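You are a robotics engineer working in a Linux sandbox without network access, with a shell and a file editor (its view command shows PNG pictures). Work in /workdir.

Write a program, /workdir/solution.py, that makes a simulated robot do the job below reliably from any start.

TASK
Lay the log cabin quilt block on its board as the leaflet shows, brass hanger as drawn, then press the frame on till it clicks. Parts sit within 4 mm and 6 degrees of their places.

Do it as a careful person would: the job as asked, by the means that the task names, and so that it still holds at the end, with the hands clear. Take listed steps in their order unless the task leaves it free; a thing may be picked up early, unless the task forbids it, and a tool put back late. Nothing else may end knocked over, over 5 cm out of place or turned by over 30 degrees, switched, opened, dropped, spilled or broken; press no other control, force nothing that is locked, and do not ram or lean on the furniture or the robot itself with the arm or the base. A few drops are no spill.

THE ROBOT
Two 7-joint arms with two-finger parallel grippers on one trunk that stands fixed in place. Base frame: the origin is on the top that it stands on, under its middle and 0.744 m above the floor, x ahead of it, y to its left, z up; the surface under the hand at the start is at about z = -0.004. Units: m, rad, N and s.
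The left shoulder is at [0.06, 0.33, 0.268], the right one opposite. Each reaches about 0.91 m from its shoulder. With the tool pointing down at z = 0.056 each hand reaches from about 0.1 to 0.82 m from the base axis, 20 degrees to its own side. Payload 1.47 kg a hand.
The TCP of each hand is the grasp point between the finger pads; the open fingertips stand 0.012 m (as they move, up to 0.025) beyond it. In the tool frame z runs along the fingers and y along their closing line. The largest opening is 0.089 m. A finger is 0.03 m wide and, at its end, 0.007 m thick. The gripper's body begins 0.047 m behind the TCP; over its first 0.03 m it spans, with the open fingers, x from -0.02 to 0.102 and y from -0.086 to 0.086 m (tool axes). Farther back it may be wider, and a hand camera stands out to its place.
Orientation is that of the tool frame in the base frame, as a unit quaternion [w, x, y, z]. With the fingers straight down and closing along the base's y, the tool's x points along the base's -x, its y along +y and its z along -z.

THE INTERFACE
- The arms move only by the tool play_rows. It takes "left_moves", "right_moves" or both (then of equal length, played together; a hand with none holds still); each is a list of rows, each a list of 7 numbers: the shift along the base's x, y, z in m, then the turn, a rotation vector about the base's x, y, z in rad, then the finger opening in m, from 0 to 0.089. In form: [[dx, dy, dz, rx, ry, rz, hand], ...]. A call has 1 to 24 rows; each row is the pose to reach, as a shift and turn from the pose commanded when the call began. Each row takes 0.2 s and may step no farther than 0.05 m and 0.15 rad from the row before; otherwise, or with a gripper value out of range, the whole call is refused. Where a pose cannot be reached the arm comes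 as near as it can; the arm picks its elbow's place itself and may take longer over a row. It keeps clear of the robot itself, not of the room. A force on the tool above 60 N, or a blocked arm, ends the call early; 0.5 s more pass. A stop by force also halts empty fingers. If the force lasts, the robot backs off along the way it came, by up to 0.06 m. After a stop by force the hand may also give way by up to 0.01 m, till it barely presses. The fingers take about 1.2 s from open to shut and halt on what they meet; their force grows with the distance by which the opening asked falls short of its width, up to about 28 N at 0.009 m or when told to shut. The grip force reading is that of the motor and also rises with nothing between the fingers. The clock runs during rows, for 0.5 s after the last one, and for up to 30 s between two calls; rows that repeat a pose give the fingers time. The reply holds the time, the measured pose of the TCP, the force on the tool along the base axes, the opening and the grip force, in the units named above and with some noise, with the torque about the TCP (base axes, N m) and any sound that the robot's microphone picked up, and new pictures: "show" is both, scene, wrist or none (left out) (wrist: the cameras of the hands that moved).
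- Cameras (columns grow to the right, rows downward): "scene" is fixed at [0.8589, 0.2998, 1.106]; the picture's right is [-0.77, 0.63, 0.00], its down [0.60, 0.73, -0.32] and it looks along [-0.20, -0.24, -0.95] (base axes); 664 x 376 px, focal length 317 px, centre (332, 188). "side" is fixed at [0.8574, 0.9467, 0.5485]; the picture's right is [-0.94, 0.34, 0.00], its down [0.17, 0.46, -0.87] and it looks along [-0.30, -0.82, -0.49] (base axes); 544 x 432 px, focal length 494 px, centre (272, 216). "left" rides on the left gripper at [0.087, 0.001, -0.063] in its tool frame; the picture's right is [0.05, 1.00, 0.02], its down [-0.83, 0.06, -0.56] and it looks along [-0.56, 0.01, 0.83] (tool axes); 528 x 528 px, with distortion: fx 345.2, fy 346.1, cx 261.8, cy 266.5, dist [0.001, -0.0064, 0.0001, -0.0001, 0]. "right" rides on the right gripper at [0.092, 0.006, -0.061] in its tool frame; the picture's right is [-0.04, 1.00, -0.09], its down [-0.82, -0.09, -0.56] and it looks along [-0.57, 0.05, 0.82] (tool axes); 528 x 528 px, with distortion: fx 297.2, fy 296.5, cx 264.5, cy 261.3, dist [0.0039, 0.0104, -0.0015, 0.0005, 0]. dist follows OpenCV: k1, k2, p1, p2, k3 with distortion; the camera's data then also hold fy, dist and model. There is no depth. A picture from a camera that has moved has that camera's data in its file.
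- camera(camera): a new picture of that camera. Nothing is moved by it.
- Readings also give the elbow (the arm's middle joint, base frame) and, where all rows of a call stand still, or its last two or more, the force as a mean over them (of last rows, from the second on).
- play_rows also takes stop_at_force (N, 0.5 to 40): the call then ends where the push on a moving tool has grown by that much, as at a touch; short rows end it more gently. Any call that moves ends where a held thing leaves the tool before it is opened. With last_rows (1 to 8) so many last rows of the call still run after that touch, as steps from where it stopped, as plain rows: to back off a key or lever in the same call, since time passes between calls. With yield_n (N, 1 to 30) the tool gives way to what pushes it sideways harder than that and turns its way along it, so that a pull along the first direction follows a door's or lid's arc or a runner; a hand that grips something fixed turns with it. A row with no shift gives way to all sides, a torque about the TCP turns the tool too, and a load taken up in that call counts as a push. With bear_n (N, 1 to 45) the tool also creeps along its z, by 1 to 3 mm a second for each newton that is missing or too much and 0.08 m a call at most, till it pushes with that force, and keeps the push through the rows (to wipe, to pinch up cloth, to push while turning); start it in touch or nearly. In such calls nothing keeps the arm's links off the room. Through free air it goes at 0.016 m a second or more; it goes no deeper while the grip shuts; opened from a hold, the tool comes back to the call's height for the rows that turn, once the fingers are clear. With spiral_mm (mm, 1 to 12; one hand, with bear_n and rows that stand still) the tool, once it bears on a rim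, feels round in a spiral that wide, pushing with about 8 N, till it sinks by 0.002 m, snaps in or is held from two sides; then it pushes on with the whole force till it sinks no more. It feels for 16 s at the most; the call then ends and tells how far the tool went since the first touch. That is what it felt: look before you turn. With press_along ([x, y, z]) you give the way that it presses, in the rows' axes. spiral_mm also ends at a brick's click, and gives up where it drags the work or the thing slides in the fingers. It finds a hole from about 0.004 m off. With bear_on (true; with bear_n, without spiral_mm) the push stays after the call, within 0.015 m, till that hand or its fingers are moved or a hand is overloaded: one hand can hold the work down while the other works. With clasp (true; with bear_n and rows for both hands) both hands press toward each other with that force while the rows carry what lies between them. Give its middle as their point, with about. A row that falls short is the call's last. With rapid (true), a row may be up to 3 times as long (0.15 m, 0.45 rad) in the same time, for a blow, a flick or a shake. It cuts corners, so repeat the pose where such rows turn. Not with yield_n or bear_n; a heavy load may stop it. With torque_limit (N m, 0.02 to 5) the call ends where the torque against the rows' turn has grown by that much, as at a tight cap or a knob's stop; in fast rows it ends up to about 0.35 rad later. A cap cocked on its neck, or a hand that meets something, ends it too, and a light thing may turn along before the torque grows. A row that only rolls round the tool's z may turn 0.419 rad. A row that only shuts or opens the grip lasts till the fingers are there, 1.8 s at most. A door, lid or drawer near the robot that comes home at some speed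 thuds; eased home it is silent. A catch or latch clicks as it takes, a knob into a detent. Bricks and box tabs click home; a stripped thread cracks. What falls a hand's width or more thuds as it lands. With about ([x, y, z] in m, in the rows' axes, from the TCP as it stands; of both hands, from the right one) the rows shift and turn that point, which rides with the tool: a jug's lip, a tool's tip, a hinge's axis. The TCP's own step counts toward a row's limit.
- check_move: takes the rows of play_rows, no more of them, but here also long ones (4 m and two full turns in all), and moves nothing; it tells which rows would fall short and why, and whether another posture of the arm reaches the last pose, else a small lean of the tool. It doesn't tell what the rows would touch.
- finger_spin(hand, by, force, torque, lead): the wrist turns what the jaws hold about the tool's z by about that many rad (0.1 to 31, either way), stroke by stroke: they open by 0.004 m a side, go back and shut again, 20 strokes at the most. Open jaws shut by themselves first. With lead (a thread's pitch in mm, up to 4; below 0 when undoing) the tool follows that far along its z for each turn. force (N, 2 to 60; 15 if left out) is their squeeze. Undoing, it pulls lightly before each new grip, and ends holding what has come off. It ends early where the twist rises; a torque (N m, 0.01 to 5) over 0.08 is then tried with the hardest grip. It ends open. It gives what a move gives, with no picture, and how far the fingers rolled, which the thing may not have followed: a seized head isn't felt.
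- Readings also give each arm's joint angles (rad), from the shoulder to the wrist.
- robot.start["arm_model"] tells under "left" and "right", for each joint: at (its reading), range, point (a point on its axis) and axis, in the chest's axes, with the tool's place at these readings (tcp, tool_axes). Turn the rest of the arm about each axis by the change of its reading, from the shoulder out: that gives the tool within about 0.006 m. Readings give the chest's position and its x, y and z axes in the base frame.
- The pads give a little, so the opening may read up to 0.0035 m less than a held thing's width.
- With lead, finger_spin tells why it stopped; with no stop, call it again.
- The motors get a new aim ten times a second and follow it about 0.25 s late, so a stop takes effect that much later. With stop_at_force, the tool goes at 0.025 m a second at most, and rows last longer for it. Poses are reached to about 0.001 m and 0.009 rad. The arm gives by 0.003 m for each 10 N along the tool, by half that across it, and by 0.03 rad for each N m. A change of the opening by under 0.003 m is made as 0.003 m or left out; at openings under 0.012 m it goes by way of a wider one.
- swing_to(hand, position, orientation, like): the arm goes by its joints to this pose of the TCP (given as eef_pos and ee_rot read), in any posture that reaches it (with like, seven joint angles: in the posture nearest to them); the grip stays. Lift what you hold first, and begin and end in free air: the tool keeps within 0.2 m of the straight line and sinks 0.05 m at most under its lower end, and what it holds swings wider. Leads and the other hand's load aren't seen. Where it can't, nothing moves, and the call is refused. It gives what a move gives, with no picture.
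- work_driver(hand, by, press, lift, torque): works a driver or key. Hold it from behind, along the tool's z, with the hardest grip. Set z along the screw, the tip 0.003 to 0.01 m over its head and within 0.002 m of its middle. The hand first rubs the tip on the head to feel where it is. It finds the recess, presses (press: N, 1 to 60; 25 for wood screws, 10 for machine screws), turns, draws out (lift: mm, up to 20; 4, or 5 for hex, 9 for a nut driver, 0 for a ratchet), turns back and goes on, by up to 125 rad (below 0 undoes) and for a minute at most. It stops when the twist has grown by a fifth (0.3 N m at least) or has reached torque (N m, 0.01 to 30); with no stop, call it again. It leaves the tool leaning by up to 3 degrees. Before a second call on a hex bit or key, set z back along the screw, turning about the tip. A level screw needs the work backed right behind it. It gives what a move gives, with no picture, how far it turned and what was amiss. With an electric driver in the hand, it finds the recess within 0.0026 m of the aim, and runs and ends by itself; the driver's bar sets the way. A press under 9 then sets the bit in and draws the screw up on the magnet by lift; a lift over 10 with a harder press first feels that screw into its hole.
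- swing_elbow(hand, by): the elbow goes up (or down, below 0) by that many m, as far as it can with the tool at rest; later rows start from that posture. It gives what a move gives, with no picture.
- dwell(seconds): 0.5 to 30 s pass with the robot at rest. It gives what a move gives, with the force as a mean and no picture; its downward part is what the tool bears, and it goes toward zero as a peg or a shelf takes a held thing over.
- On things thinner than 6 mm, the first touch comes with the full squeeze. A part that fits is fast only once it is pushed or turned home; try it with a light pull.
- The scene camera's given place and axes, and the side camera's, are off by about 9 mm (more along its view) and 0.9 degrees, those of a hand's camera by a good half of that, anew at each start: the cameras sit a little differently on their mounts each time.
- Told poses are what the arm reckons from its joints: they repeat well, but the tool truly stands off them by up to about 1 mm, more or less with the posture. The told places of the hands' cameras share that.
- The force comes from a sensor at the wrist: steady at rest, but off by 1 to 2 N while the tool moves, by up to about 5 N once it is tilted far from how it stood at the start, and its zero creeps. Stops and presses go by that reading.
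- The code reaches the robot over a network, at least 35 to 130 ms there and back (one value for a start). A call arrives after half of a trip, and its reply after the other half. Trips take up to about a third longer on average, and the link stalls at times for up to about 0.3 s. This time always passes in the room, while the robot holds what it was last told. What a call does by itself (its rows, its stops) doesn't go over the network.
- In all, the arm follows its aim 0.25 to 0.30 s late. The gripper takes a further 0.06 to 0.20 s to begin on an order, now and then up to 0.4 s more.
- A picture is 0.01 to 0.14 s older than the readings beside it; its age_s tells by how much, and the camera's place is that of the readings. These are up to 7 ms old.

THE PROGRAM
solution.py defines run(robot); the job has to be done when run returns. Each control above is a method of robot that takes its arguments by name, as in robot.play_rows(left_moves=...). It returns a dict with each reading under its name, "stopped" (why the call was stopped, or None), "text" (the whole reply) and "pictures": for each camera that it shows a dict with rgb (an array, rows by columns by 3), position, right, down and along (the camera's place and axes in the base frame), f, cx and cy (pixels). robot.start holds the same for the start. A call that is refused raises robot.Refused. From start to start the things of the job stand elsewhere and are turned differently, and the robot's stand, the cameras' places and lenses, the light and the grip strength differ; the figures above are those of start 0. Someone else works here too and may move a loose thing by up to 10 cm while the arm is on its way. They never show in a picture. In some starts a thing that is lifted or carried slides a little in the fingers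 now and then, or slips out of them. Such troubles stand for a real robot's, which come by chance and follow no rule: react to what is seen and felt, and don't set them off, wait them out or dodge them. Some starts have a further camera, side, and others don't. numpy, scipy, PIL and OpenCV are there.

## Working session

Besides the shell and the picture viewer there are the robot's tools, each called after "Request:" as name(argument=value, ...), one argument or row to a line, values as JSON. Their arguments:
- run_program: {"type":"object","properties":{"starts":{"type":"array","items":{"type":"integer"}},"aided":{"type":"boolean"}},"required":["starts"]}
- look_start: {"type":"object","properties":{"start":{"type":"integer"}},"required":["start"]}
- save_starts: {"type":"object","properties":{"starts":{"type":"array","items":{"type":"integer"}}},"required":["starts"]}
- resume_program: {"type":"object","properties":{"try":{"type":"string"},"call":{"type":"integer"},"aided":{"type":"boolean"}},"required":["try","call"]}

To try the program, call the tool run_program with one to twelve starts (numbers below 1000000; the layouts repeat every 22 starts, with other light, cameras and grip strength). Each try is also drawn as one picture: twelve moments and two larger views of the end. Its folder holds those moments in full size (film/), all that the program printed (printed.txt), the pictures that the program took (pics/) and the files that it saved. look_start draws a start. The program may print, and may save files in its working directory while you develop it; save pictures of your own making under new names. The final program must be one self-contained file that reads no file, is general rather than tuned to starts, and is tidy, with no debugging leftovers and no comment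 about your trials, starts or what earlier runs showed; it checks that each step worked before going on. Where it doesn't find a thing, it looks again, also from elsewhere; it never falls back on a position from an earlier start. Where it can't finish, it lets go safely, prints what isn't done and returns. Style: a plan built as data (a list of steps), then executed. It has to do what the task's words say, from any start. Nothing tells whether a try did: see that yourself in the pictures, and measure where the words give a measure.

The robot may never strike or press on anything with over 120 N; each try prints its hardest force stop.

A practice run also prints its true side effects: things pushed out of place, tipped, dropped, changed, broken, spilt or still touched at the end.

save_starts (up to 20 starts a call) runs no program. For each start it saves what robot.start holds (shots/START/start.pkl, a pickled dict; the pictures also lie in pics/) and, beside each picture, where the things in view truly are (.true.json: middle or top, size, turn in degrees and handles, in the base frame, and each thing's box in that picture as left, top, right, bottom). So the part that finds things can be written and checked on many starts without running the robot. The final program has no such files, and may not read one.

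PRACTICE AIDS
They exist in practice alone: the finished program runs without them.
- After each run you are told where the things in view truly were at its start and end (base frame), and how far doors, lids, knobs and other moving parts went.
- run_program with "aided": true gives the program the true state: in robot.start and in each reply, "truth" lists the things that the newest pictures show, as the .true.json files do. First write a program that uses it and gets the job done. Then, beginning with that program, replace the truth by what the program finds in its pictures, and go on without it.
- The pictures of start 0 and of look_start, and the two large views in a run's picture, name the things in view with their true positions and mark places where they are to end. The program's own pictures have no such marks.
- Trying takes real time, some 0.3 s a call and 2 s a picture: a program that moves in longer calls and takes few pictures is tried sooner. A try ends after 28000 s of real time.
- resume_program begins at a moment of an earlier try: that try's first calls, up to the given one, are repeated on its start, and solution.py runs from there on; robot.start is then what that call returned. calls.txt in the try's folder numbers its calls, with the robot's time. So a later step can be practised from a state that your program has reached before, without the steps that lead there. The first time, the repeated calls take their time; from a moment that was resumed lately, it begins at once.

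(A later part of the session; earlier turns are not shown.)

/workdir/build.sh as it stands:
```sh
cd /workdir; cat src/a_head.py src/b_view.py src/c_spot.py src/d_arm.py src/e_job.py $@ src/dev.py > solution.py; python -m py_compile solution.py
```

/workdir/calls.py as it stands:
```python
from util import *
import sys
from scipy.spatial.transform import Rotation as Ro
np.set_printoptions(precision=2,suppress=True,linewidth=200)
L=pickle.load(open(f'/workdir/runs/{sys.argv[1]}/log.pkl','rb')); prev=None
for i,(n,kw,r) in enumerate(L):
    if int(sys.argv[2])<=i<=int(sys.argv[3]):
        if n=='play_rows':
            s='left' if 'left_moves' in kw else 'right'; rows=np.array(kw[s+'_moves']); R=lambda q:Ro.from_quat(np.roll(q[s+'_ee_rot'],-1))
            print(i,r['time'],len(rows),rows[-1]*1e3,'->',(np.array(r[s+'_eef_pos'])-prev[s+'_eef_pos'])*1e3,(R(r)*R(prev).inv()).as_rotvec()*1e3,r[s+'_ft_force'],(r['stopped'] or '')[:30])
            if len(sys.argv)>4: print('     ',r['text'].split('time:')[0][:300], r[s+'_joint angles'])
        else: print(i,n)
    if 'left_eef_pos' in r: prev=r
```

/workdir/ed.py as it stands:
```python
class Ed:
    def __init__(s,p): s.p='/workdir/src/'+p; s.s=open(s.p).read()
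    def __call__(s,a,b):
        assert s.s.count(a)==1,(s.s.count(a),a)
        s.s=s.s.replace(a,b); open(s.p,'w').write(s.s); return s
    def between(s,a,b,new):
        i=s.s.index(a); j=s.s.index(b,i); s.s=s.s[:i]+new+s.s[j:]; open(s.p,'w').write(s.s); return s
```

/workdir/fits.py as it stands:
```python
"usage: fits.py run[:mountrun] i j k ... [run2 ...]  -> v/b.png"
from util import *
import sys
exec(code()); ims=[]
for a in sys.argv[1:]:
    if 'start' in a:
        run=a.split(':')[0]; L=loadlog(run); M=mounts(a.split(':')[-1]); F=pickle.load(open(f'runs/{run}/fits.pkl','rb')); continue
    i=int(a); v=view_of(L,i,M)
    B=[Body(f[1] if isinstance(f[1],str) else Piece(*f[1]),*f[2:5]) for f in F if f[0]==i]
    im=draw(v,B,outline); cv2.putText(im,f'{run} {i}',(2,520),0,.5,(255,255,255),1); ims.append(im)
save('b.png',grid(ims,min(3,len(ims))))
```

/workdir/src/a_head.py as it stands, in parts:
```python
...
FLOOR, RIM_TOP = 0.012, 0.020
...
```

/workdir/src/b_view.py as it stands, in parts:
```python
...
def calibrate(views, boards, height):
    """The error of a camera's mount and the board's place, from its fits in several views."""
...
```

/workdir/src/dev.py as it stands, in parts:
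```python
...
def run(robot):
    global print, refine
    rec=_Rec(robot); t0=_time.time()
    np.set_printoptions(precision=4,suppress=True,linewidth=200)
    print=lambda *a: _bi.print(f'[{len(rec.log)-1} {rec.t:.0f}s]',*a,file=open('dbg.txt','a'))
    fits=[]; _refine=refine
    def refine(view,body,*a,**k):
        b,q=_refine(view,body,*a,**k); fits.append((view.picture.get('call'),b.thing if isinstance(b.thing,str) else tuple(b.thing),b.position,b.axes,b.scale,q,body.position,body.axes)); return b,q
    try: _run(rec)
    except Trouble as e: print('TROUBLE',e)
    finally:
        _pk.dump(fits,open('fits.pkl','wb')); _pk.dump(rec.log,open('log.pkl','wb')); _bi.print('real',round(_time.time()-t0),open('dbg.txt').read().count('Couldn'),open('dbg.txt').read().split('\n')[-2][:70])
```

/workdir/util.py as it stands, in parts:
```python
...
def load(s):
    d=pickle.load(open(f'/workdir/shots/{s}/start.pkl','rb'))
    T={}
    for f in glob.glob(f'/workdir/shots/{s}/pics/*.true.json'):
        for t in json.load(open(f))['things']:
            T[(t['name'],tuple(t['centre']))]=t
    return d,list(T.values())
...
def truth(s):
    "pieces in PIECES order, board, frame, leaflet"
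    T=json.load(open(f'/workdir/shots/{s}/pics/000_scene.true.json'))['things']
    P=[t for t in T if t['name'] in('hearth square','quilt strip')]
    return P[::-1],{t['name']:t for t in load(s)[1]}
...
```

View /workdir/v/b.png

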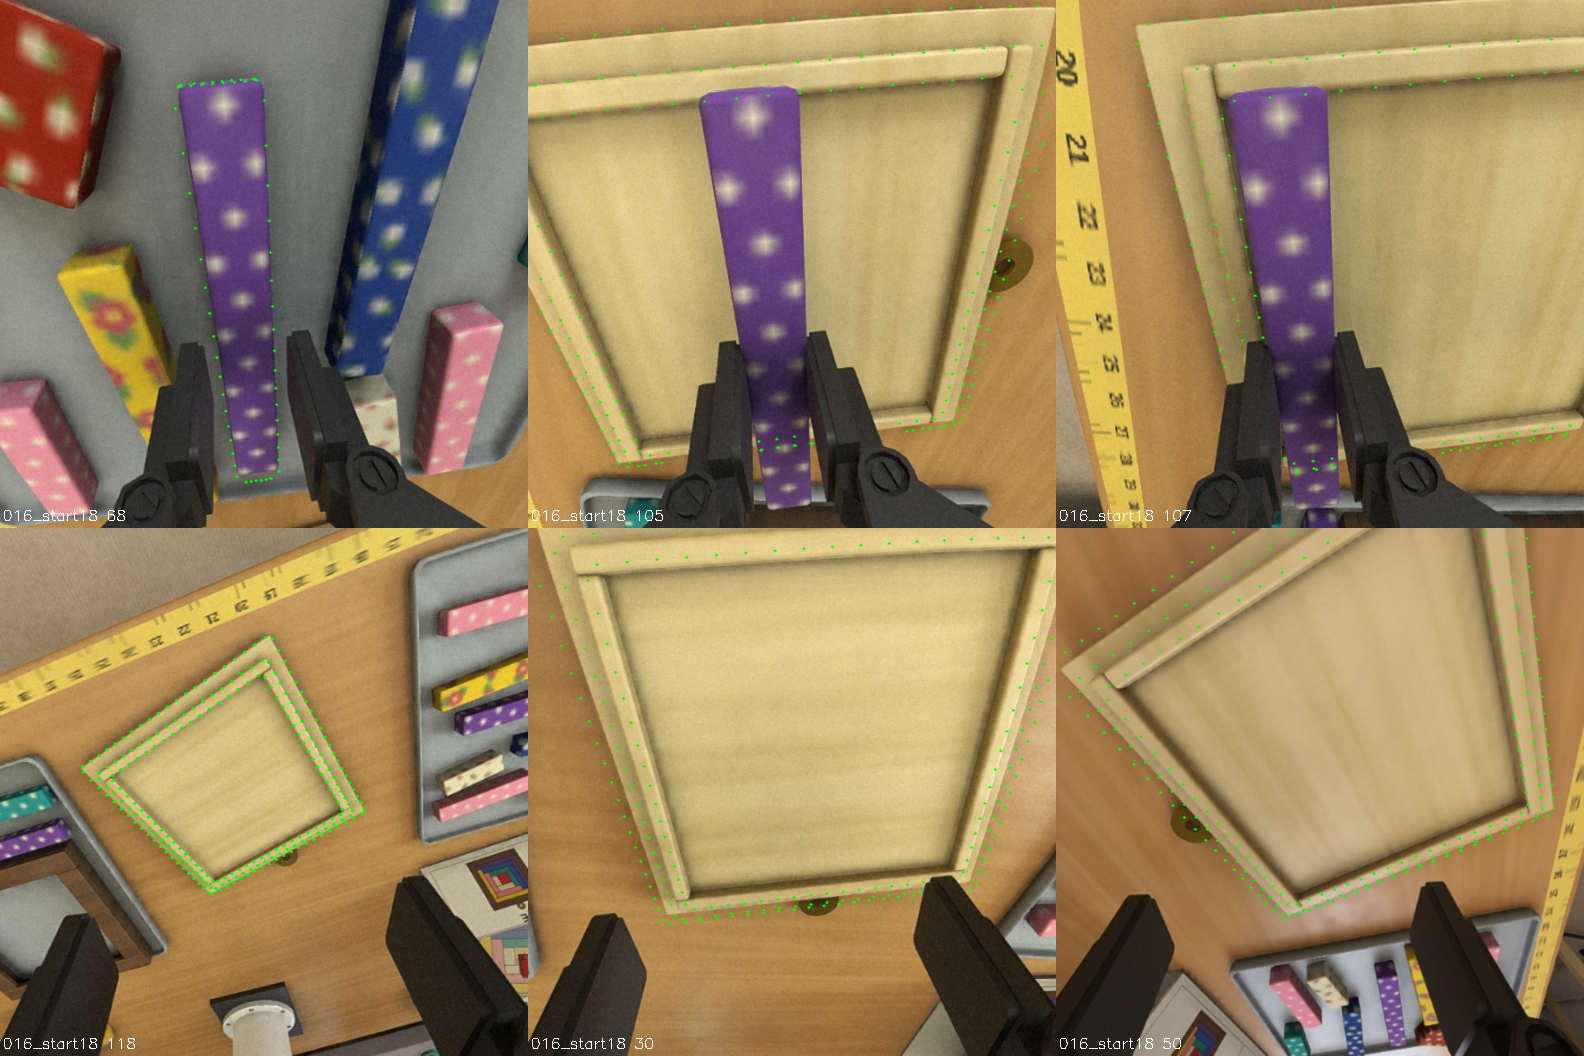

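```bash
cd /workdir && for s in 0 3 5; do echo == $s; cat runs/016_start$s/printed.txt; tail -4 runs/016_start$s/dbg.txt | cut -c1-150; ls -la --time-style=full-iso runs/016_start$s/dbg.txt; done; grep -E "spot|put|Couldn|close" runs/016_start3/dbg.txt | cut -c1-150; free -m; python - <<'E'
from ed import Ed
e=Ed('e_job.py')
e('FLOOR * calibrate(views, boards, floor - FLOOR)[1].scale','FLOOR * boards[0].scale')
E
sh build.sh
```

```text
== 0
[281 463s]    held 0.46 [-0.1465 -0.0998  0.1975] [ 0.     -0.0092  0.0022] [ 0.362   0.1054 24.6167]
[284 468s]      slip [ 0 -2] 0.83 0.51
[284 468s]      slip [ 0 -3] 0.88 0.61
[284 468s] Couldn't lay the purple 7 x 1 piece yet: it slid in the fingers
-rw-r--r-- 1 agent agent 7254 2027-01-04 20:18:02.155167429 +0000 runs/016_start0/dbg.txt
== 3
[243 405s] LAY yellow 7 x 1 piece
[245 407s]    close left 0.56 [0.5107 0.0458 0.0034] [-0.429   0.6956  1.7331]
[249 415s]    top -2.85 0.04
[252 418s]    hover 0.67 0.75 [ 0.35   -0.8391  0.    ] -0.0019
-rw-r--r-- 1 agent agent 5931 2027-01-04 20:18:11.222506312 +0000 runs/016_start3/dbg.txt
== 5
[241 419s]      fabric 1.5
[241 419s] LAY yellow 7 x 1 piece
[246 429s]    close left 0.92 [0.6341 0.3068 0.0165] [ 3.2854 11.7324  5.4956]
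[250 437s]    top -6.89 4.02
-rw-r--r-- 1 agent agent 6305 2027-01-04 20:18:09.970506260 +0000 runs/016_start5/dbg.txt
[60 120s]    close right 0.99 [ 0.5887 -0.1239  0.0046] [-1.6476  0.6062  5.0486]
[67 131s]    spot 0.028 (array([0.4942, 0.0426, 0.0003]), 0.0)
[71 140s] Couldn't lay the purple 8 x 1 piece yet: it isn't under the fingers
[77 152s]    close left 1.0 [ 0.5807 -0.0852  0.0038] [-7.966  38.6339 -0.8076]
[111 200s]    close left 0.99 [0.581  0.4636 0.0039] [-1.3469  1.3787  1.9102]
[134 232s] Couldn't lay the purple 7 x 1 piece yet: the fingers had no room beside it
[137 239s]    close left 0.99 [0.5917 0.4662 0.0035] [10.7123  2.6532 -0.3844]
[172 290s]    close right 1.0 [ 0.6232 -0.0868  0.0048] [-0.1452 -1.3437  1.5572]
[179 301s]    spot 0.03 (array([0.5104, 0.0433, 0.0003]), 0.0)
[191 325s]    put [-0.0964  0.4984  0.5217]
[199 339s]    close left 0.91 [ 0.5106  0.0446 -0.0008] [ 0.2707  0.7726 -1.6139]
[222 371s]    put [0.5432 0.5071 1.1844]
[242 403s] Couldn't lay the yellow 7 x 1 piece yet: it didn't go in
[245 407s]    close left 0.56 [0.5107 0.0458 0.0034] [-0.429   0.6956  1.7331]
               total        used        free      shared  buff/cache   available
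Mem:            3984         337        3464          13         405        3647
Swap:              0           0           0
```

```bash
cd /workdir && sed -n '33,200p' runs/016_start0/dbg.txt | grep -vE "fabric|close|top|gap" | cut -c1-130; sed -n '/\[199/,/\[242/p' runs/016_start3/dbg.txt | cut -c1-130; sed -i "s/_bi.print('real',/_bi.print('MB',__import__('resource').getrusage(0).ru_maxrss\/\/1024,'real',/" src/dev.py; sh build.sh
```

```text
[56 91s]      square 0.27 0.31 [ 0.5338 -0.2602 -0.001 ]
[56 91s]      square 0.33 0.28 [ 0.1222 -0.5179 -0.0017]
[56 91s]      square 0.64 0.22 [ 0.2498 -0.6105  0.0026]
[56 91s]      square 0.65 0.39 [ 0.6384 -0.2322  0.0028]
[56 91s] frame 0.82 [0.451  0.3666 0.0029]
[56 91s] LAY purple 8 x 1 piece
[67 129s]    hover 0.78 0.91 [-0.3306 -0.0236  0.    ] -0.0007
[71 133s]    held 0.72 [0.1884 0.0157 0.0751] [-0.     -0.0065 -0.0029] [-0.1397 -0.0166 25.0045]
[74 137s]      slip [0 0] 0.97 0.97
[74 137s]      slip [0 0] 0.94 0.94
[74 137s]    board [0.98] [-0.1105 -0.3796] 0.0009
[76 139s]      slip [0 0] 0.97 0.97
[76 139s]      slip [0 0] 0.94 0.94
[76 139s]    board [0.86] [0.1652 0.4269] -0.0008
[79 142s]    pushed [-0.2 -1.3  0.1]
[80 144s]    down 0.56 [-0.7 -0.6  0.7] [ 0.11 -0.09 -0.01]
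[82 146s]      slip [0 0] 0.97 0.97
[82 146s]      slip [0 0] 0.94 0.94
[87 153s]    felt 0.34
[90 155s]    board [0.78, 0.78] [ 1.0214 -1.3942] 0.0037
[90 155s]    laid 0.96 [-0.4201  0.6912] -0.0001
[90 155s] LAY purple 7 x 1 piece
[123 214s] Couldn't lay the purple 7 x 1 piece yet: the purple 7 x 1 piece wasn't found
[124 216s] LAY purple 7 x 1 piece
[133 235s]    hover 0.45 -0.05 [-0.2584  1.7822  0.    ] -0.0021
[133 235s] Couldn't lay the purple 7 x 1 piece yet: it isn't under the fingers
[134 237s] LAY purple 7 x 1 piece
[147 254s]    hover 0.44 0.0 [-2.3355 -0.0764  0.    ] -0.0086
[147 254s] Couldn't lay the purple 7 x 1 piece yet: it isn't under the fingers
[148 256s] LAY purple 7 x 1 piece
[157 266s]    hover 0.56 -0.01 [-1.5869 -1.6614  0.    ] 0.0033
[161 271s]    held 0.5 [ 0.0222 -0.3533  0.1538] [ 0.     -0.0074  0.0051] [ 0.5259  0.3733 25.2326]
[164 276s]      slip [0 0] 0.8 0.8
[164 276s]      slip [0 0] 0.87 0.87
[164 276s]    board [0.28] [-1.6973 -3.7473] -0.0051
[164 276s] Couldn't lay the purple 7 x 1 piece yet: the board isn't where it was
[169 288s]    put [0.2837 0.0871 0.6592]
[171 290s] LAY purple 7 x 1 piece
[176 297s]    board [0.6, 0.13, 0.59] [-0.1119 -0.1569] 0.0108
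[187 316s]    hover 0.5 -0.02 [-6.4368  1.4988  0.    ] -0.0052
[191 321s]    held 0.45 [-0.004  -0.4497  0.8732] [ 0.     -0.0087  0.0091] [ 0.2055  0.4752 24.7283]
[194 326s]      slip [-1  0] 0.74 0.74
[194 326s]      slip [0 0] 0.87 0.87
[194 326s]    board [0.31] [-1.8838 -3.0978] -0.0156
[194 326s] Couldn't lay the purple 7 x 1 piece yet: the board isn't where it was
[199 337s]    put [0.3359 0.2608 1.4239]
[201 340s] LAY purple 7 x 1 piece
[206 347s]    board [0.59, 0.6] [-0.1061 -0.2138] 0.0002
[217 363s]    hover 0.53 0.11 [-1.3861 -1.3259  0.    ] 0.005
[221 367s]    held 0.5 [0.1199 0.2497 0.54  ] [ 0.     -0.0023 -0.0074] [ 0.0117 -0.2639 24.8124]
[224 372s]      slip [1 0] 0.83 0.81
[224 372s]      slip [1 0] 0.9 0.89
[224 372s]    board [0.29] [-1.9111 -3.1963] -0.0155
[224 372s] Couldn't lay the purple 7 x 1 piece yet: the board isn't where it was
[229 384s]    put [ 0.3028 -0.3259  1.8721]
[231 387s] LAY purple 7 x 1 piece
[236 394s]    board [0.58, 0.58] [0.0605 0.3557] -0.0002
[247 410s]    hover 0.53 0.09 [-2.4785 -1.3628  0.    ] 0.0112
[251 414s]    held 0.64 [-0.0308  0.3098  0.2267] [-0.     -0.0189 -0.0047] [-0.122  -0.3273 25.6561]
[254 419s]      slip [0 0] 0.83 0.83
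[254 419s]      slip [0 0] 0.9 0.9
[254 419s]    board [0.28] [-1.7002 -3.6016] -0.0154
[254 419s] Couldn't lay the purple 7 x 1 piece yet: the board isn't where it was
[259 431s]    put [-0.3702 -0.2749  1.444 ]
[261 433s] LAY purple 7 x 1 piece
[266 441s]    board [0.56, 0.56] [-0.0053 -0.2796] -0.0003
[277 459s]    hover 0.72 0.12 [-6.2801  1.6624  0.    ] -0.0038
[281 463s]    held 0.46 [-0.1465 -0.0998  0.1975] [ 0.     -0.0092  0.0022] [ 0.362   0.1054 24.6167]
[284 468s]      slip [ 0 -2] 0.83 0.51
[284 468s]      slip [ 0 -3] 0.88 0.61
[284 468s] Couldn't lay the purple 7 x 1 piece yet: it slid in the fingers
[199 339s]    close left 0.91 [ 0.5106  0.0446 -0.0008] [ 0.2707  0.7726 -1.6139]
[203 346s]    top 1.29 -0.03
[206 348s]    hover 0.61 0.72 [ 0.4448 -0.4744  0.    ] -0.0018
[209 353s]    gap 0.0203 0.0202 7.7
[210 353s]    held 0.68 [0.0349 0.2143 0.4601] [ 0.     -0.0182 -0.0018] [-0.4993 -0.2204 24.9968]
[213 357s]      slip [0 0] 0.9 0.9
[213 357s]      slip [1 0] 0.73 0.73
[213 357s]    board [0.77] [-0.4269 -1.366 ] 0.0002
[215 359s]      slip [0 0] 0.89 0.89
[215 359s]      slip [-1  0] 0.71 0.7
[215 359s]    board [0.81] [0.3618 0.4799] 0.0006
[218 362s]    pushed [0.3 1.5 1.1]
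[219 364s]    down 12.82 [0.7 0.5 0.4] [0.03 0.07 0.02]
[222 371s]    put [0.5432 0.5071 1.1844]
[229 382s]    board [0.86, 0.87] [-0.2739  0.5375] -0.0023
[234 391s]    home purple 8 x 1 piece [-1.3 -0.5  0.8]
[237 393s]    board [0.72, 0.59] [-0.3204 -1.0515] 0.0034
[242 403s]    home purple 7 x 1 piece [0.6 1.5 0. ]
```

Request:
run_program(
  starts=[0,3,5,18],
  aided=true,
)

```text
start 0: the program ran to its end; ended at 1467 s after 978 calls; force stops 0; side effects: none; picture: runs/017_start0/film.png
truly, at the start (base frame, m): hearth square middle [0.629, -0.373, 0.009], turned 26.0 degrees; quilt strip middle [0.536, 0.537, 0.005], turned -121.0 degrees; quilt strip middle [0.636, 0.264, 0.008], turned 119.0 degrees; quilt strip middle [0.522, -0.21, 0.009], turned -82.0 degrees; quilt strip middle [0.683, -0.257, 0.009], turned -101.0 degrees; quilt strip middle [0.457, -0.383, 0.009], turned 87.0 degrees; quilt strip middle [0.695, -0.376, 0.009], turned -68.0 degrees; quilt strip middle [0.447, -0.23, 0.009], turned 99.0 degrees; quilt strip middle [0.523, -0.334, 0.009], turned -88.0 degrees; quilt strip middle [0.633, 0.384, 0.008], turned -83.0 degrees; quilt strip middle [0.628, -0.253, 0.009], turned -88.0 degrees; quilt strip middle [0.587, 0.298, 0.008], turned -97.0 degrees; quilt strip middle [0.562, -0.308, 0.009], turned -91.0 degrees; block frame middle [0.444, 0.367, 0.012], turned -94.0 degrees; backing board middle [0.501, 0.002, 0.007], turned 93.0 degrees; leaflet middle [0.25, -0.281, 0.129], turned 99.0 degrees
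truly, at the end (base frame, m): hearth square middle [0.629, -0.373, 0.009], turned 26.0 degrees; quilt strip middle [0.536, 0.537, 0.005], turned -121.0 degrees; quilt strip middle [0.645, 0.262, 0.008], turned 112.0 degrees; quilt strip middle [0.519, -0.211, 0.009], turned -82.0 degrees; quilt strip middle [0.543, 0.009, 0.017], turned -84.0 degrees; quilt strip middle [0.513, 0.059, 0.017], turned -173.0 degrees; quilt strip middle [0.465, 0.011, 0.017], turned 97.0 degrees; quilt strip middle [0.513, -0.048, 0.017], turned 6.0 degrees; quilt strip middle [0.571, 0.012, 0.017], turned 96.0 degrees; quilt strip middle [0.51, 0.08, 0.017], turned 6.0 degrees; quilt strip middle [0.443, 0.009, 0.017], turned -84.0 degrees; quilt strip middle [0.515, -0.069, 0.017], turned -174.0 degrees; quilt strip middle [0.592, 0.015, 0.017], turned -84.0 degrees; block frame middle [0.46, 0.341, 0.012], turned -94.0 degrees; yellow t-shirt middle [0.191, 0.472, 0.028], its own corners (two of the hem, then the upper outer ends) [[0.27, 0.484, -0.002], [0.199, 0.468, -0.002], [0.133, 0.565, -0.003], [0.253, 0.4, -0.003]], the middle of its top edge [0.106, 0.486, 0.001], 20% lying open
MB 320 real 1600 16 [978 1467s] Not done: lay the teal 3 x 1 piece; lay the cream 3 x 1 pi

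start 3: the program ran to its end; ended at 1954 s after 1258 calls; force stops 0; side effects: block leaflet is still touched; picture: runs/017_start3/film.png
truly, at the start (base frame, m): hearth square middle [0.665, -0.192, 0.005], turned -160.0 degrees; quilt strip middle [0.581, 0.695, 0.0], turned 164.0 degrees; quilt strip middle [0.524, -0.085, 0.005], turned 131.0 degrees; quilt strip middle [0.635, 0.446, 0.004], turned 75.0 degrees; quilt strip middle [0.517, -0.236, 0.005], turned -69.0 degrees; quilt strip middle [0.674, -0.052, 0.005], turned 77.0 degrees; quilt strip middle [0.462, -0.091, 0.005], turned -86.0 degrees; quilt strip middle [0.725, -0.175, 0.005], turned -71.0 degrees; quilt strip middle [0.624, 0.562, 0.004], turned -88.0 degrees; quilt strip middle [0.547, -0.193, 0.005], turned -58.0 degrees; quilt strip middle [0.623, -0.087, 0.005], turned -75.0 degrees; quilt strip middle [0.581, 0.462, 0.004], turned -80.0 degrees; quilt strip middle [0.588, -0.124, 0.005], turned -67.0 degrees; block frame middle [0.448, 0.479, 0.008], turned -80.0 degrees; leaflet middle [0.24, -0.147, 0.125], turned 89.0 degrees; backing board middle [0.58, 0.188, 0.003], turned 72.0 degrees
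truly, at the end (base frame, m): hearth square middle [0.665, -0.192, 0.005], turned -160.0 degrees; quilt strip middle [0.581, 0.695, 0.0], turned 164.0 degrees; quilt strip middle [0.524, -0.085, 0.005], turned 131.0 degrees; quilt strip middle [0.635, 0.453, 0.004], turned 75.0 degrees; quilt strip middle [0.616, 0.178, 0.013], turned 75.0 degrees; quilt strip middle [0.606, 0.234, 0.013], turned 166.0 degrees; quilt strip middle [0.547, 0.207, 0.013], turned 78.0 degrees; quilt strip middle [0.57, 0.137, 0.013], turned 165.0 degrees; quilt strip middle [0.643, 0.171, 0.013], turned -104.0 degrees; quilt strip middle [0.61, 0.255, 0.013], turned 166.0 degrees; quilt strip middle [0.525, 0.213, 0.013], turned -104.0 degrees; quilt strip middle [0.564, 0.117, 0.013], turned 166.0 degrees; quilt strip middle [0.662, 0.166, 0.013], turned 76.0 degrees; block frame middle [0.449, 0.479, 0.008], turned -80.0 degrees; yellow t-shirt middle [0.188, 0.618, 0.024], its own corners (two of the hem, then the upper outer ends) [[0.266, 0.631, -0.006], [0.195, 0.615, -0.006], [0.129, 0.711, -0.007], [0.25, 0.548, -0.007]], the middle of its top edge [0.102, 0.632, -0.003], 20% lying open
MB 319 real 2363 12 [1258 1954s] Not done: lay the teal 3 x 1 piece; lay the cream 3 x 1 p

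start 5: the program ran to its end; ended at 1230 s after 760 calls; force stops 0; side effects: block leaflet is still touched; picture: runs/017_start5/film.png
truly, at the start (base frame, m): hearth square middle [0.56, -0.402, 0.009], turned -102.0 degrees; quilt strip middle [0.619, 0.418, 0.009], turned -62.0 degrees; quilt strip middle [0.456, -0.232, 0.009], turned 16.0 degrees; quilt strip middle [0.679, 0.254, 0.009], turned 83.0 degrees; quilt strip middle [0.596, -0.25, 0.009], turned 86.0 degrees; quilt strip middle [0.393, -0.356, 0.009], turned 96.0 degrees; quilt strip middle [0.61, -0.355, 0.009], turned -81.0 degrees; quilt strip middle [0.388, -0.239, 0.014], turned 100.0 degrees; quilt strip middle [0.456, -0.357, 0.009], turned 96.0 degrees; quilt strip middle [0.69, 0.387, 0.009], turned 73.0 degrees; quilt strip middle [0.631, 0.305, 0.009], turned -91.0 degrees; quilt strip middle [0.556, -0.25, 0.009], turned 92.0 degrees; quilt strip middle [0.514, -0.347, 0.009], turned 88.0 degrees; block frame middle [0.493, 0.318, 0.013], turned -96.0 degrees; leaflet middle [0.223, -0.327, 0.13], turned 85.0 degrees; strip tray middle [0.51, -0.301, 0.003], turned 89.0 degrees
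truly, at the end (base frame, m): hearth square middle [0.56, -0.402, 0.009], turned -102.0 degrees; quilt strip middle [0.619, 0.418, 0.009], turned -62.0 degrees; quilt strip middle [0.456, -0.232, 0.009], turned 16.0 degrees; quilt strip middle [0.679, 0.254, 0.009], turned 83.0 degrees; quilt strip middle [0.596, -0.25, 0.009], turned 86.0 degrees; quilt strip middle [0.393, -0.356, 0.009], turned 96.0 degrees; quilt strip middle [0.61, -0.355, 0.009], turned -81.0 degrees; quilt strip middle [0.503, -0.261, 0.009], turned 41.0 degrees; quilt strip middle [0.566, -0.019, 0.017], turned -136.0 degrees; quilt strip middle [0.58, 0.063, 0.017], turned -46.0 degrees; quilt strip middle [0.492, 0.071, 0.017], turned 44.0 degrees; quilt strip middle [0.476, -0.024, 0.017], turned -46.0 degrees; quilt strip middle [0.579, -0.033, 0.017], turned 44.0 degrees; block frame middle [0.493, 0.318, 0.013], turned -96.0 degrees; yellow t-shirt middle [0.256, 0.495, 0.029], its own corners (two of the hem, then the upper outer ends) [[0.335, 0.493, -0.001], [0.263, 0.491, -0.001], [0.215, 0.598, -0.001], [0.304, 0.414, -0.001]], the middle of its top edge [0.174, 0.525, 0.003], 20% lying open
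MB 322 real 1473 11 [760 1230s] Not done: lay the blue 5 x 1 piece; lay the pink 5 x 1 pie

start 18: the program ran to its end; ended at 801 s after 541 calls; force stops 0; side effects: none; picture: runs/017_start18/film.png
truly, at the start (base frame, m): hearth square middle [0.577, -0.162, 0.005], turned -116.0 degrees; quilt strip middle [0.542, 0.613, 0.005], turned 99.0 degrees; quilt strip middle [0.462, -0.008, 0.005], turned -76.0 degrees; quilt strip middle [0.571, 0.446, 0.005], turned 90.0 degrees; quilt strip middle [0.401, -0.138, 0.005], turned -93.0 degrees; quilt strip middle [0.619, -0.016, 0.005], turned 90.0 degrees; quilt strip middle [0.426, -0.025, 0.005], turned 98.0 degrees; quilt strip middle [0.636, -0.127, 0.005], turned 81.0 degrees; quilt strip middle [0.474, -0.12, 0.005], turned -94.0 degrees; quilt strip middle [0.584, 0.563, 0.005], turned -84.0 degrees; quilt strip middle [0.561, -0.043, 0.005], turned -84.0 degrees; quilt strip middle [0.53, 0.496, 0.005], turned -89.0 degrees; quilt strip middle [0.524, -0.079, 0.005], turned -89.0 degrees; block frame middle [0.405, 0.532, 0.008], turned -89.0 degrees; strip tray middle [0.524, -0.079, -0.002], turned 91.0 degrees; leaflet middle [0.249, -0.178, 0.124], turned 95.0 degrees
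truly, at the end (base frame, m): hearth square middle [0.577, -0.162, 0.005], turned -116.0 degrees; quilt strip middle [0.542, 0.613, 0.005], turned 99.0 degrees; quilt strip middle [0.462, -0.008, 0.005], turned -76.0 degrees; quilt strip middle [0.571, 0.446, 0.005], turned 90.0 degrees; quilt strip middle [0.401, -0.138, 0.005], turned -93.0 degrees; quilt strip middle [0.619, -0.016, 0.005], turned 90.0 degrees; quilt strip middle [0.426, -0.025, 0.005], turned 98.0 degrees; quilt strip middle [0.636, -0.127, 0.005], turned 81.0 degrees; quilt strip middle [0.474, -0.12, 0.005], turned -94.0 degrees; quilt strip middle [0.584, 0.563, 0.005], turned -84.0 degrees; quilt strip middle [0.561, -0.036, 0.005], turned -83.0 degrees; quilt strip middle [0.531, 0.167, 0.013], turned -163.0 degrees; quilt strip middle [0.589, 0.263, 0.013], turned -73.0 degrees; block frame middle [0.405, 0.532, 0.008], turned -89.0 degrees; yellow t-shirt middle [0.143, 0.664, 0.024], its own corners (two of the hem, then the upper outer ends) [[0.221, 0.675, -0.007], [0.15, 0.661, -0.007], [0.086, 0.759, -0.007], [0.203, 0.592, -0.007]], the middle of its top edge [0.057, 0.68, -0.003], 20% lying open
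MB 317 real 857 10 [541 801s] Not done: lay the yellow 7 x 1 piece; lay the yellow 6 x 1
```

```bash
cd /workdir && for s in 0 3 5 18; do echo == $s; grep -E "Couldn|mount" runs/017_start$s/dbg.txt | sed 's/Couldn.t lay the//; s/piece yet//' | cut -c1-130; done
```

```text
== 0
[40 69s] mount [ 0.0107  0.0027 -0.0012 -0.0018  0.0005  0.0079] [ 0.5137  0.0024 -0.0039] 1.055481595724613 0.24892778701377097
[56 95s] mount [ 0.0059  0.0077  0.0086 -0.0002  0.0028 -0.0032] [ 0.5141  0.0027 -0.0039] 1.0566360517514333 0.19427332905193165
[117 192s]  purple 7 x 1 : the fingers had no room beside it
[142 230s]  purple 7 x 1 : the fingers had no room beside it
[167 259s]  purple 7 x 1 : the fingers had no room beside it
[192 290s]  purple 7 x 1 : the fingers had no room beside it
[217 326s]  purple 7 x 1 : the fingers had no room beside it
[242 356s]  purple 7 x 1 : the fingers had no room beside it
[347 493s]  blue 6 x 1 : it found no way there; nothing moved
[366 524s]  blue 6 x 1 : it slid in the fingers
[608 864s]  teal 3 x 1 : it didn't go in
[674 975s]  teal 3 x 1 : it didn't go in
[737 1076s]  teal 3 x 1 : it didn't go in
[801 1176s]  teal 3 x 1 : it didn't go in
[821 1209s]  teal 3 x 1 : it slid in the fingers
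[886 1312s]  teal 3 x 1 : it didn't go in
[949 1413s]  teal 3 x 1 : it didn't go in
[969 1448s]  teal 3 x 1 : it slid in the fingers
== 3
[40 65s] mount [ 0.0016  0.0011  0.0015 -0.0011  0.0009  0.0037] [ 0.592   0.1847 -0.0073] 1.0240003798638764 0.23143919379104172
[56 92s] mount [-0.0085 -0.0036 -0.0016 -0.      0.004  -0.0041] [ 0.5921  0.1845 -0.0073] 1.0267249700327234 0.22341934407060987
[143 233s]  purple 7 x 1 : the fingers had no room beside it
[434 685s]  blue 5 x 1 : it didn't go in
[497 782s]  blue 5 x 1 : it didn't go in
[562 880s]  blue 5 x 1 : it didn't go in
[823 1265s]  teal 3 x 1 : it didn't go in
[886 1365s]  teal 3 x 1 : it didn't go in
[946 1460s]  teal 3 x 1 : it didn't go in
[1007 1557s]  teal 3 x 1 : it didn't go in
[1069 1660s]  teal 3 x 1 : it didn't go in
[1132 1755s]  teal 3 x 1 : it didn't go in
[1194 1850s]  teal 3 x 1 : it didn't go in
[1255 1947s]  teal 3 x 1 : it didn't go in
== 5
[40 72s] mount [-0.0004  0.007  -0.0068 -0.0051  0.0059 -0.0048] [ 0.5279  0.021  -0.0019] 0.9665169207029787 0.2504864480382876
[56 98s] mount [-0.0069  0.003  -0.0025  0.0006  0.0034  0.0022] [ 0.5289  0.0203 -0.0019] 0.9648252327881415 0.19137471959925195
[143 239s]  yellow 7 x 1 : it slid in the fingers
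[194 315s]  yellow 6 x 1 : it isn't under the fingers
[246 395s]  blue 6 x 1 : it slid in the fingers
[379 607s]  blue 5 x 1 : it didn't go in
[445 717s]  blue 5 x 1 : it didn't go in
[465 748s]  blue 5 x 1 : it slid in the fingers
[535 858s]  blue 5 x 1 : it didn't go in
[555 892s]  blue 5 x 1 : it slid in the fingers
[625 1004s]  blue 5 x 1 : it didn't go in
[691 1112s]  blue 5 x 1 : it didn't go in
[757 1223s]  blue 5 x 1 : it didn't go in
== 18
[40 66s] mount [ 0.0002 -0.0004  0.0089 -0.0002 -0.0016  0.0051] [ 0.5172  0.2407 -0.007 ] 1.0522567796493636 0.29526901288316093
[56 92s] mount [ 0.0013 -0.0027 -0.0013  0.0043 -0.0015  0.0057] [ 0.5176  0.2395 -0.007 ] 1.053539035053668 0.21237172196315723
[117 183s]  purple 7 x 1 : the fingers had no room beside it
[155 242s]  purple 7 x 1 : it didn't go in
[238 357s]  yellow 7 x 1 : it didn't go in
[287 429s]  yellow 7 x 1 : it didn't go in
[336 500s]  yellow 7 x 1 : it didn't go in
[385 572s]  yellow 7 x 1 : it didn't go in
[405 602s]  yellow 7 x 1 : it slid in the fingers
[436 644s]  yellow 7 x 1 : the left arm didn't arrive (it fell short)
[489 723s]  yellow 7 x 1 : it didn't go in
[538 794s]  yellow 7 x 1 : it didn't go in
```

View /workdir/runs/017_start5/film.png

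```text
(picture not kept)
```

```bash
cd /workdir && for s in 0 3 5 18; do echo == $s; grep -E "LAY|down|stuck" runs/017_start$s/dbg.txt | awk '/LAY/{printf "| %s%s ",$4,$5} /down/{printf "%s@%s ",$4,substr($1,2)} /stuck/{printf "stuck@%s ",substr($1,2)}'; echo; done; cat > t_leaf.py <<'E'
import pickle,sys,numpy as np
for run in sys.argv[1:]:
    L=pickle.load(open(f'runs/{run}/log.pkl','rb')); last={}; print(run,L[0][2]['right_joint angles'][:3],L[0][2]['left_joint angles'][:3])
    for i,(n,kw,r) in enumerate(L):
        for t in (r.get('truth') or []) if r.get('pictures') else []:
            if t['name'] in('leaflet','yellow t-shirt') or 'tray' in t['name']:
                k=t['name']; c=np.array(t['centre'])
                if k not in last or .002<abs(c-last[k]).max()<.2: print('  ',i,k,c,t.get('yaw'),t.get('tilt')); last[k]=c
E
python t_leaf.py 017_start0 017_start3 017_start5 017_start18
```

```text
== 0
| purple8 0.52@80 | purple7 | purple7 | purple7 | purple7 | purple7 | purple7 | purple7 0.5@265 | yellow7 -0.09@300 | yellow6 0.88@335 | blue6 | blue6 | blue6 8.12@398 | blue5 8.04@432 | pink5 8.74@466 | pink4 8.2@500 | teal4 8.09@534 | teal3 13.41@568 | teal3 13.93@634 | teal3 stuck@698 | teal3 stuck@761 | teal3 | teal3 stuck@848 | teal3 stuck@910 | teal3 
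== 3
| purple8 -0.4@107 | purple7 | purple7 -0.15@166 | yellow7 -0.25@228 | yellow6 -0.33@294 | blue6 7.24@328 | blue5 12.66@395 | blue5 stuck@458 | blue5 15.18@523 | blue5 8.2@588 | pink5 8.14@622 | pink4 7.22@684 | teal4 8.77@750 | teal3 12.89@784 | teal3 stuck@847 | teal3 stuck@909 | teal3 stuck@969 | teal3 stuck@1030 | teal3 stuck@1093 | teal3 stuck@1156 | teal3 stuck@1217 
== 5
| purple8 0.83@80 | purple7 -0.36@114 | yellow7 | yellow7 0.38@173 | yellow6 | yellow6 -0.78@217 | blue6 | blue6 10.75@276 | blue5 12.38@339 | blue5 12.54@405 | blue5 | blue5 15.99@495 | blue5 | blue5 12.58@585 | blue5 14.4@651 | blue5 12.52@717 
== 18
| purple8 -0.07@81 | purple7 | purple7 13.97@140 | purple7 0.3@181 | yellow7 13.17@215 | yellow7 13.39@264 | yellow7 13.05@313 | yellow7 13.66@362 | yellow7 | yellow7 15.54@435 | yellow7 12.8@466 | yellow7 14.0@515 
017_start0 [1.426, -0.822, -0.852] [0.433, -0.017, 0.134]
   0 leaflet [ 0.25  -0.281  0.129] 99.0 0
   9 frame tray [0.504 0.352 0.002] 91.0 0
   16 yellow t-shirt [0.191 0.472 0.028] None None
   19 strip tray [ 0.578 -0.305  0.002] 90.0 0
017_start3 [1.068, -0.567, -0.426] [0.834, -0.232, -0.363]
   0 leaflet [ 0.24  -0.147  0.125] 89.0 0
   6 frame tray [ 0.499  0.488 -0.002] 100.0 0
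   12 leaflet [ 0.245 -0.147  0.128] 89.0 2
   12 strip tray [ 0.585 -0.14  -0.001] 105.0 0
   16 yellow t-shirt [0.188 0.618 0.024] None None
   22 leaflet [ 0.24  -0.147  0.125] 89.0 0
   602 leaflet [ 0.244 -0.148  0.126] 90.0 1
   699 leaflet [ 0.242 -0.149  0.125] 90.0 0
017_start5 [1.428, -0.806, -0.857] [0.77, -0.384, -0.161]
   0 leaflet [ 0.223 -0.327  0.13 ] 85.0 0
   0 strip tray [ 0.51  -0.301  0.003] 89.0 0
   6 yellow t-shirt [0.256 0.495 0.029] None None
   9 frame tray [0.552 0.327 0.004] 86.0 0
   12 leaflet [ 0.235 -0.328  0.138] 85.0 5
   60 leaflet [ 0.223 -0.327  0.13 ] 85.0 0
   451 leaflet [ 0.225 -0.327  0.13 ] 85.0 0
017_start18 [0.412, 0.105, 0.246] [1.037, -0.646, -0.789]
   0 strip tray [ 0.524 -0.079 -0.002] 91.0 0
   0 leaflet [ 0.249 -0.178  0.124] 95.0 0
   6 frame tray [ 0.452  0.532 -0.002] 91.0 0
   16 yellow t-shirt [0.143 0.664 0.024] None None
```

```bash
cd /workdir && cat > t1.py <<'E'
import pickle,sys,numpy as np
from util import truth
for run in('017_start5','017_start3'):
    L=pickle.load(open(f'runs/{run}/log.pkl','rb')); seen={}
    for i,(n,kw,r) in enumerate(L):
        if 'right_joint angles' in r: J=r['right_joint angles']
        for t in (r.get('truth') or []) if r.get('pictures') else []:
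            if t['name']=='leaflet': seen.setdefault((round(J[0],1),round(J[1],1),round(J[2],1)),set()).add((t['centre'][0],t['tilt'])); size=t['size']
    print(run,size); print(sorted(seen.items()))
for s in range(22):
    t=truth(s)[1].get('leaflet'); 
    if t:
        a=np.radians(t['yaw']-90); d=np.array(t['centre'][:2])-[.06,-.33]; print(s,(round(d@[np.cos(a),np.sin(a)],3),round(d@[-np.sin(a),np.cos(a)],3)),t['yaw'],t['foot_top_z'][1],end=' | ')
E
python t1.py | sed 's/np.float64//g'; python calls.py 017_start0 566 568; python calls.py 017_start0 697 698;  python calls.py 017_start18 213 215; grep -A12 "^\[20[0-6]" runs/017_start18/dbg.txt | head -14 | cut -c1-130;  python fits.py 017_start0 562 564 696 017_start18 206 209 211
```

```text
017_start5 [0.42, 0.193, 0.265]
[((-1.3, -0.4, -0.0), {(0.235, 5)}), ((-0.1, -0.1, 0.0), {(0.224, 0)}), ((-0.1, 0.1, 0.0), {(0.224, 0)}), ((-0.0, 0.1, -0.0), {(0.223, 0)}), ((-0.0, 0.3, -0.0), {(0.223, 0)}), ((0.1, 0.0, 0.0), {(0.224, 0)}), ((0.1, 0.0, 0.1), {(0.225, 0)}), ((0.1, 0.1, 0.0), {(0.225, 0)}), ((0.1, 0.1, 0.1), {(0.225, 0)}), ((0.1, 0.2, 0.0), {(0.225, 0), (0.224, 0)}), ((0.1, 0.3, 0.0), {(0.225, 0), (0.224, 0)}), ((0.2, -0.3, 0.1), {(0.224, 0)}), ((0.2, 0.0, -0.0), {(0.224, 0)}), ((0.2, 0.1, -0.1), {(0.225, 0)}), ((0.2, 0.1, -0.0), {(0.225, 0)}), ((0.2, 0.2, -0.1), {(0.225, 0)}), ((0.2, 0.2, -0.0), {(0.225, 0), (0.224, 0)}), ((0.2, 0.3, -0.0), {(0.225, 0), (0.224, 0)}), ((0.3, -0.1, -0.0), {(0.224, 0)}), ((0.3, -0.0, -0.0), {(0.224, 0)}), ((1.4, -0.8, -0.9), {(0.223, 0)})]
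017_start3 [0.42, 0.193, 0.265]
[((-1.3, -0.4, -0.0), {(0.245, 2), (0.244, 1)}), ((0.1, 0.1, 0.1), {(0.242, 0)}), ((0.2, 0.2, 0.0), {(0.241, 0)}), ((0.3, 0.3, -0.0), {(0.242, 0)}), ((0.3, 0.4, 0.0), {(0.241, 0)}), ((0.8, -0.1, 0.0), {(0.24, 0)}), ((1.1, -0.6, -0.4), {(0.24, 0)})]
0 ((0.195), (0.019)) 99.0 0.262 | 1 ((0.164), (0.041)) 86.0 0.263 | 2 ((0.183), (0.156)) 91.0 0.258 | 3 ((0.177), (0.186)) 89.0 0.258 | 4 ((0.173), (-0.027)) 99.0 0.262 | 5 ((0.162), (0.017)) 85.0 0.263 | 6 ((0.165), (0.104)) 85.0 0.261 | 8 ((0.163), (0.181)) 86.0 0.262 | 9 ((0.187), (0.204)) 83.0 0.263 | 10 ((0.186), (0.143)) 94.0 0.261 | 11 ((0.186), (0.079)) 83.0 0.263 | 12 ((0.223), (0.101)) 102.0 0.258 | 13 ((0.197), (0.074)) 92.0 0.265 | 14 ((0.191), (0.067)) 88.0 0.264 | 15 ((0.201), (0.045)) 104.0 0.261 | 16 ((0.067), (0.368)) 73.0 0.265 | 17 ((0.199), (0.08)) 81.0 0.265 | 18 ((0.202), (0.135)) 95.0 0.257 | 19 ((-0.127), (-0.293)) 88.0 0.262 | 20 ((0.187), (0.13)) 85.0 0.265 | 21 ((0.181), (0.172)) 86.0 0.256 | 566 792.2 2 [ 0.    0.   -7.5   0.   -0.    0.   13.71] -> [ 0.3 -0.5 -7.2] [0. 0. 0.] [0.0, -0.7, 1.6] 
567 793.4 3 [ 4.28  0.43 -0.   -0.    0.    0.   13.71] -> [3.5 1.2 0.3] [0.09 0.01 1.99] [-2.2, -1.4, 2.8] 
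568 795.1 13 [ -4.    -0.4  -19.09   8.93 -89.56  -0.    13.71] -> [-3.1 -0.4 -3.2] [ 10.69 -91.57  -2.08] [-0.5, -0.8, 1.3] stopped in row 6 (right hand):
697 1007.3 1 [ 1.63  0.06 -8.    0.   -0.    0.24 13.71] -> [ 1.8  0.2 -7.5] [0. 0. 0.] [-0.1, -1.4, 1.2] 
698 1008.5 2 [ 0.    0.   -7.5   0.    0.   -0.   13.71] -> [-0.1  0.  -4.8] [0. 0. 0.] [0.5, -1.4, 1.8] stopped in row 2 (right hand):
213 316.6 2 [ 0.    0.   -7.5   0.    0.    0.   13.65] -> [ 0.3 -0.1 -7.9] [0. 0. 0.] [-0.1, 0.0, 0.3] 
214 317.7 3 [ 1.28 -4.1   0.   -0.    0.   -0.   13.65] -> [ 0.8 -3.4  0.2] [ 0.03 -0.03  1.61] [-0.7, 2.7, 1.3] 
215 319.1 12 [ -0.75   2.4  -19.82 -45.42 -14.21  -0.    13.65] -> [-0.5  1.  -3.1] [-47.91 -14.35  -0.05] [-1.2, 1.1, 1.0] stopped in row 4 (left hand): 
[202 304s]    hover 0.78 0.89 [ 0.9818 -0.2396  0.    ] -0.0016
[205 309s]    gap 0.0208 0.0206 8.5
[206 309s]    held 0.78 [-0.1219  0.1075 -0.8916] [-0.      0.0069  0.0018] [ 0.0306 -0.1133 25.7987]
[209 313s]      slip [-1 -1] 0.53 0.47
[209 313s]      slip [1 0] 0.63 0.62
[209 313s]    board [0.83] [ 0.1095 -0.6956] 0.0002
[211 315s]      slip [ 0 -1] 0.51 0.45
[211 315s]      slip [0 0] 0.65 0.65
[211 315s]    board [1.0] [-0.1372  0.1892] -0.0009
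[214 318s]    pushed [-0.7  2.7  1.3]
[215 319s]    down 13.17 [-1.2  1.1  1. ] [-0.03 -0.05 -0.01]
[218 326s]    put [ 0.5625 -0.6373 -0.9385]
[225 338s]    board [1.0, 1.0] [-0.0787  0.1954] 0.0008
[230 346s]    home purple 8 x 1 piece [-0.9  0.2  0.7]
```

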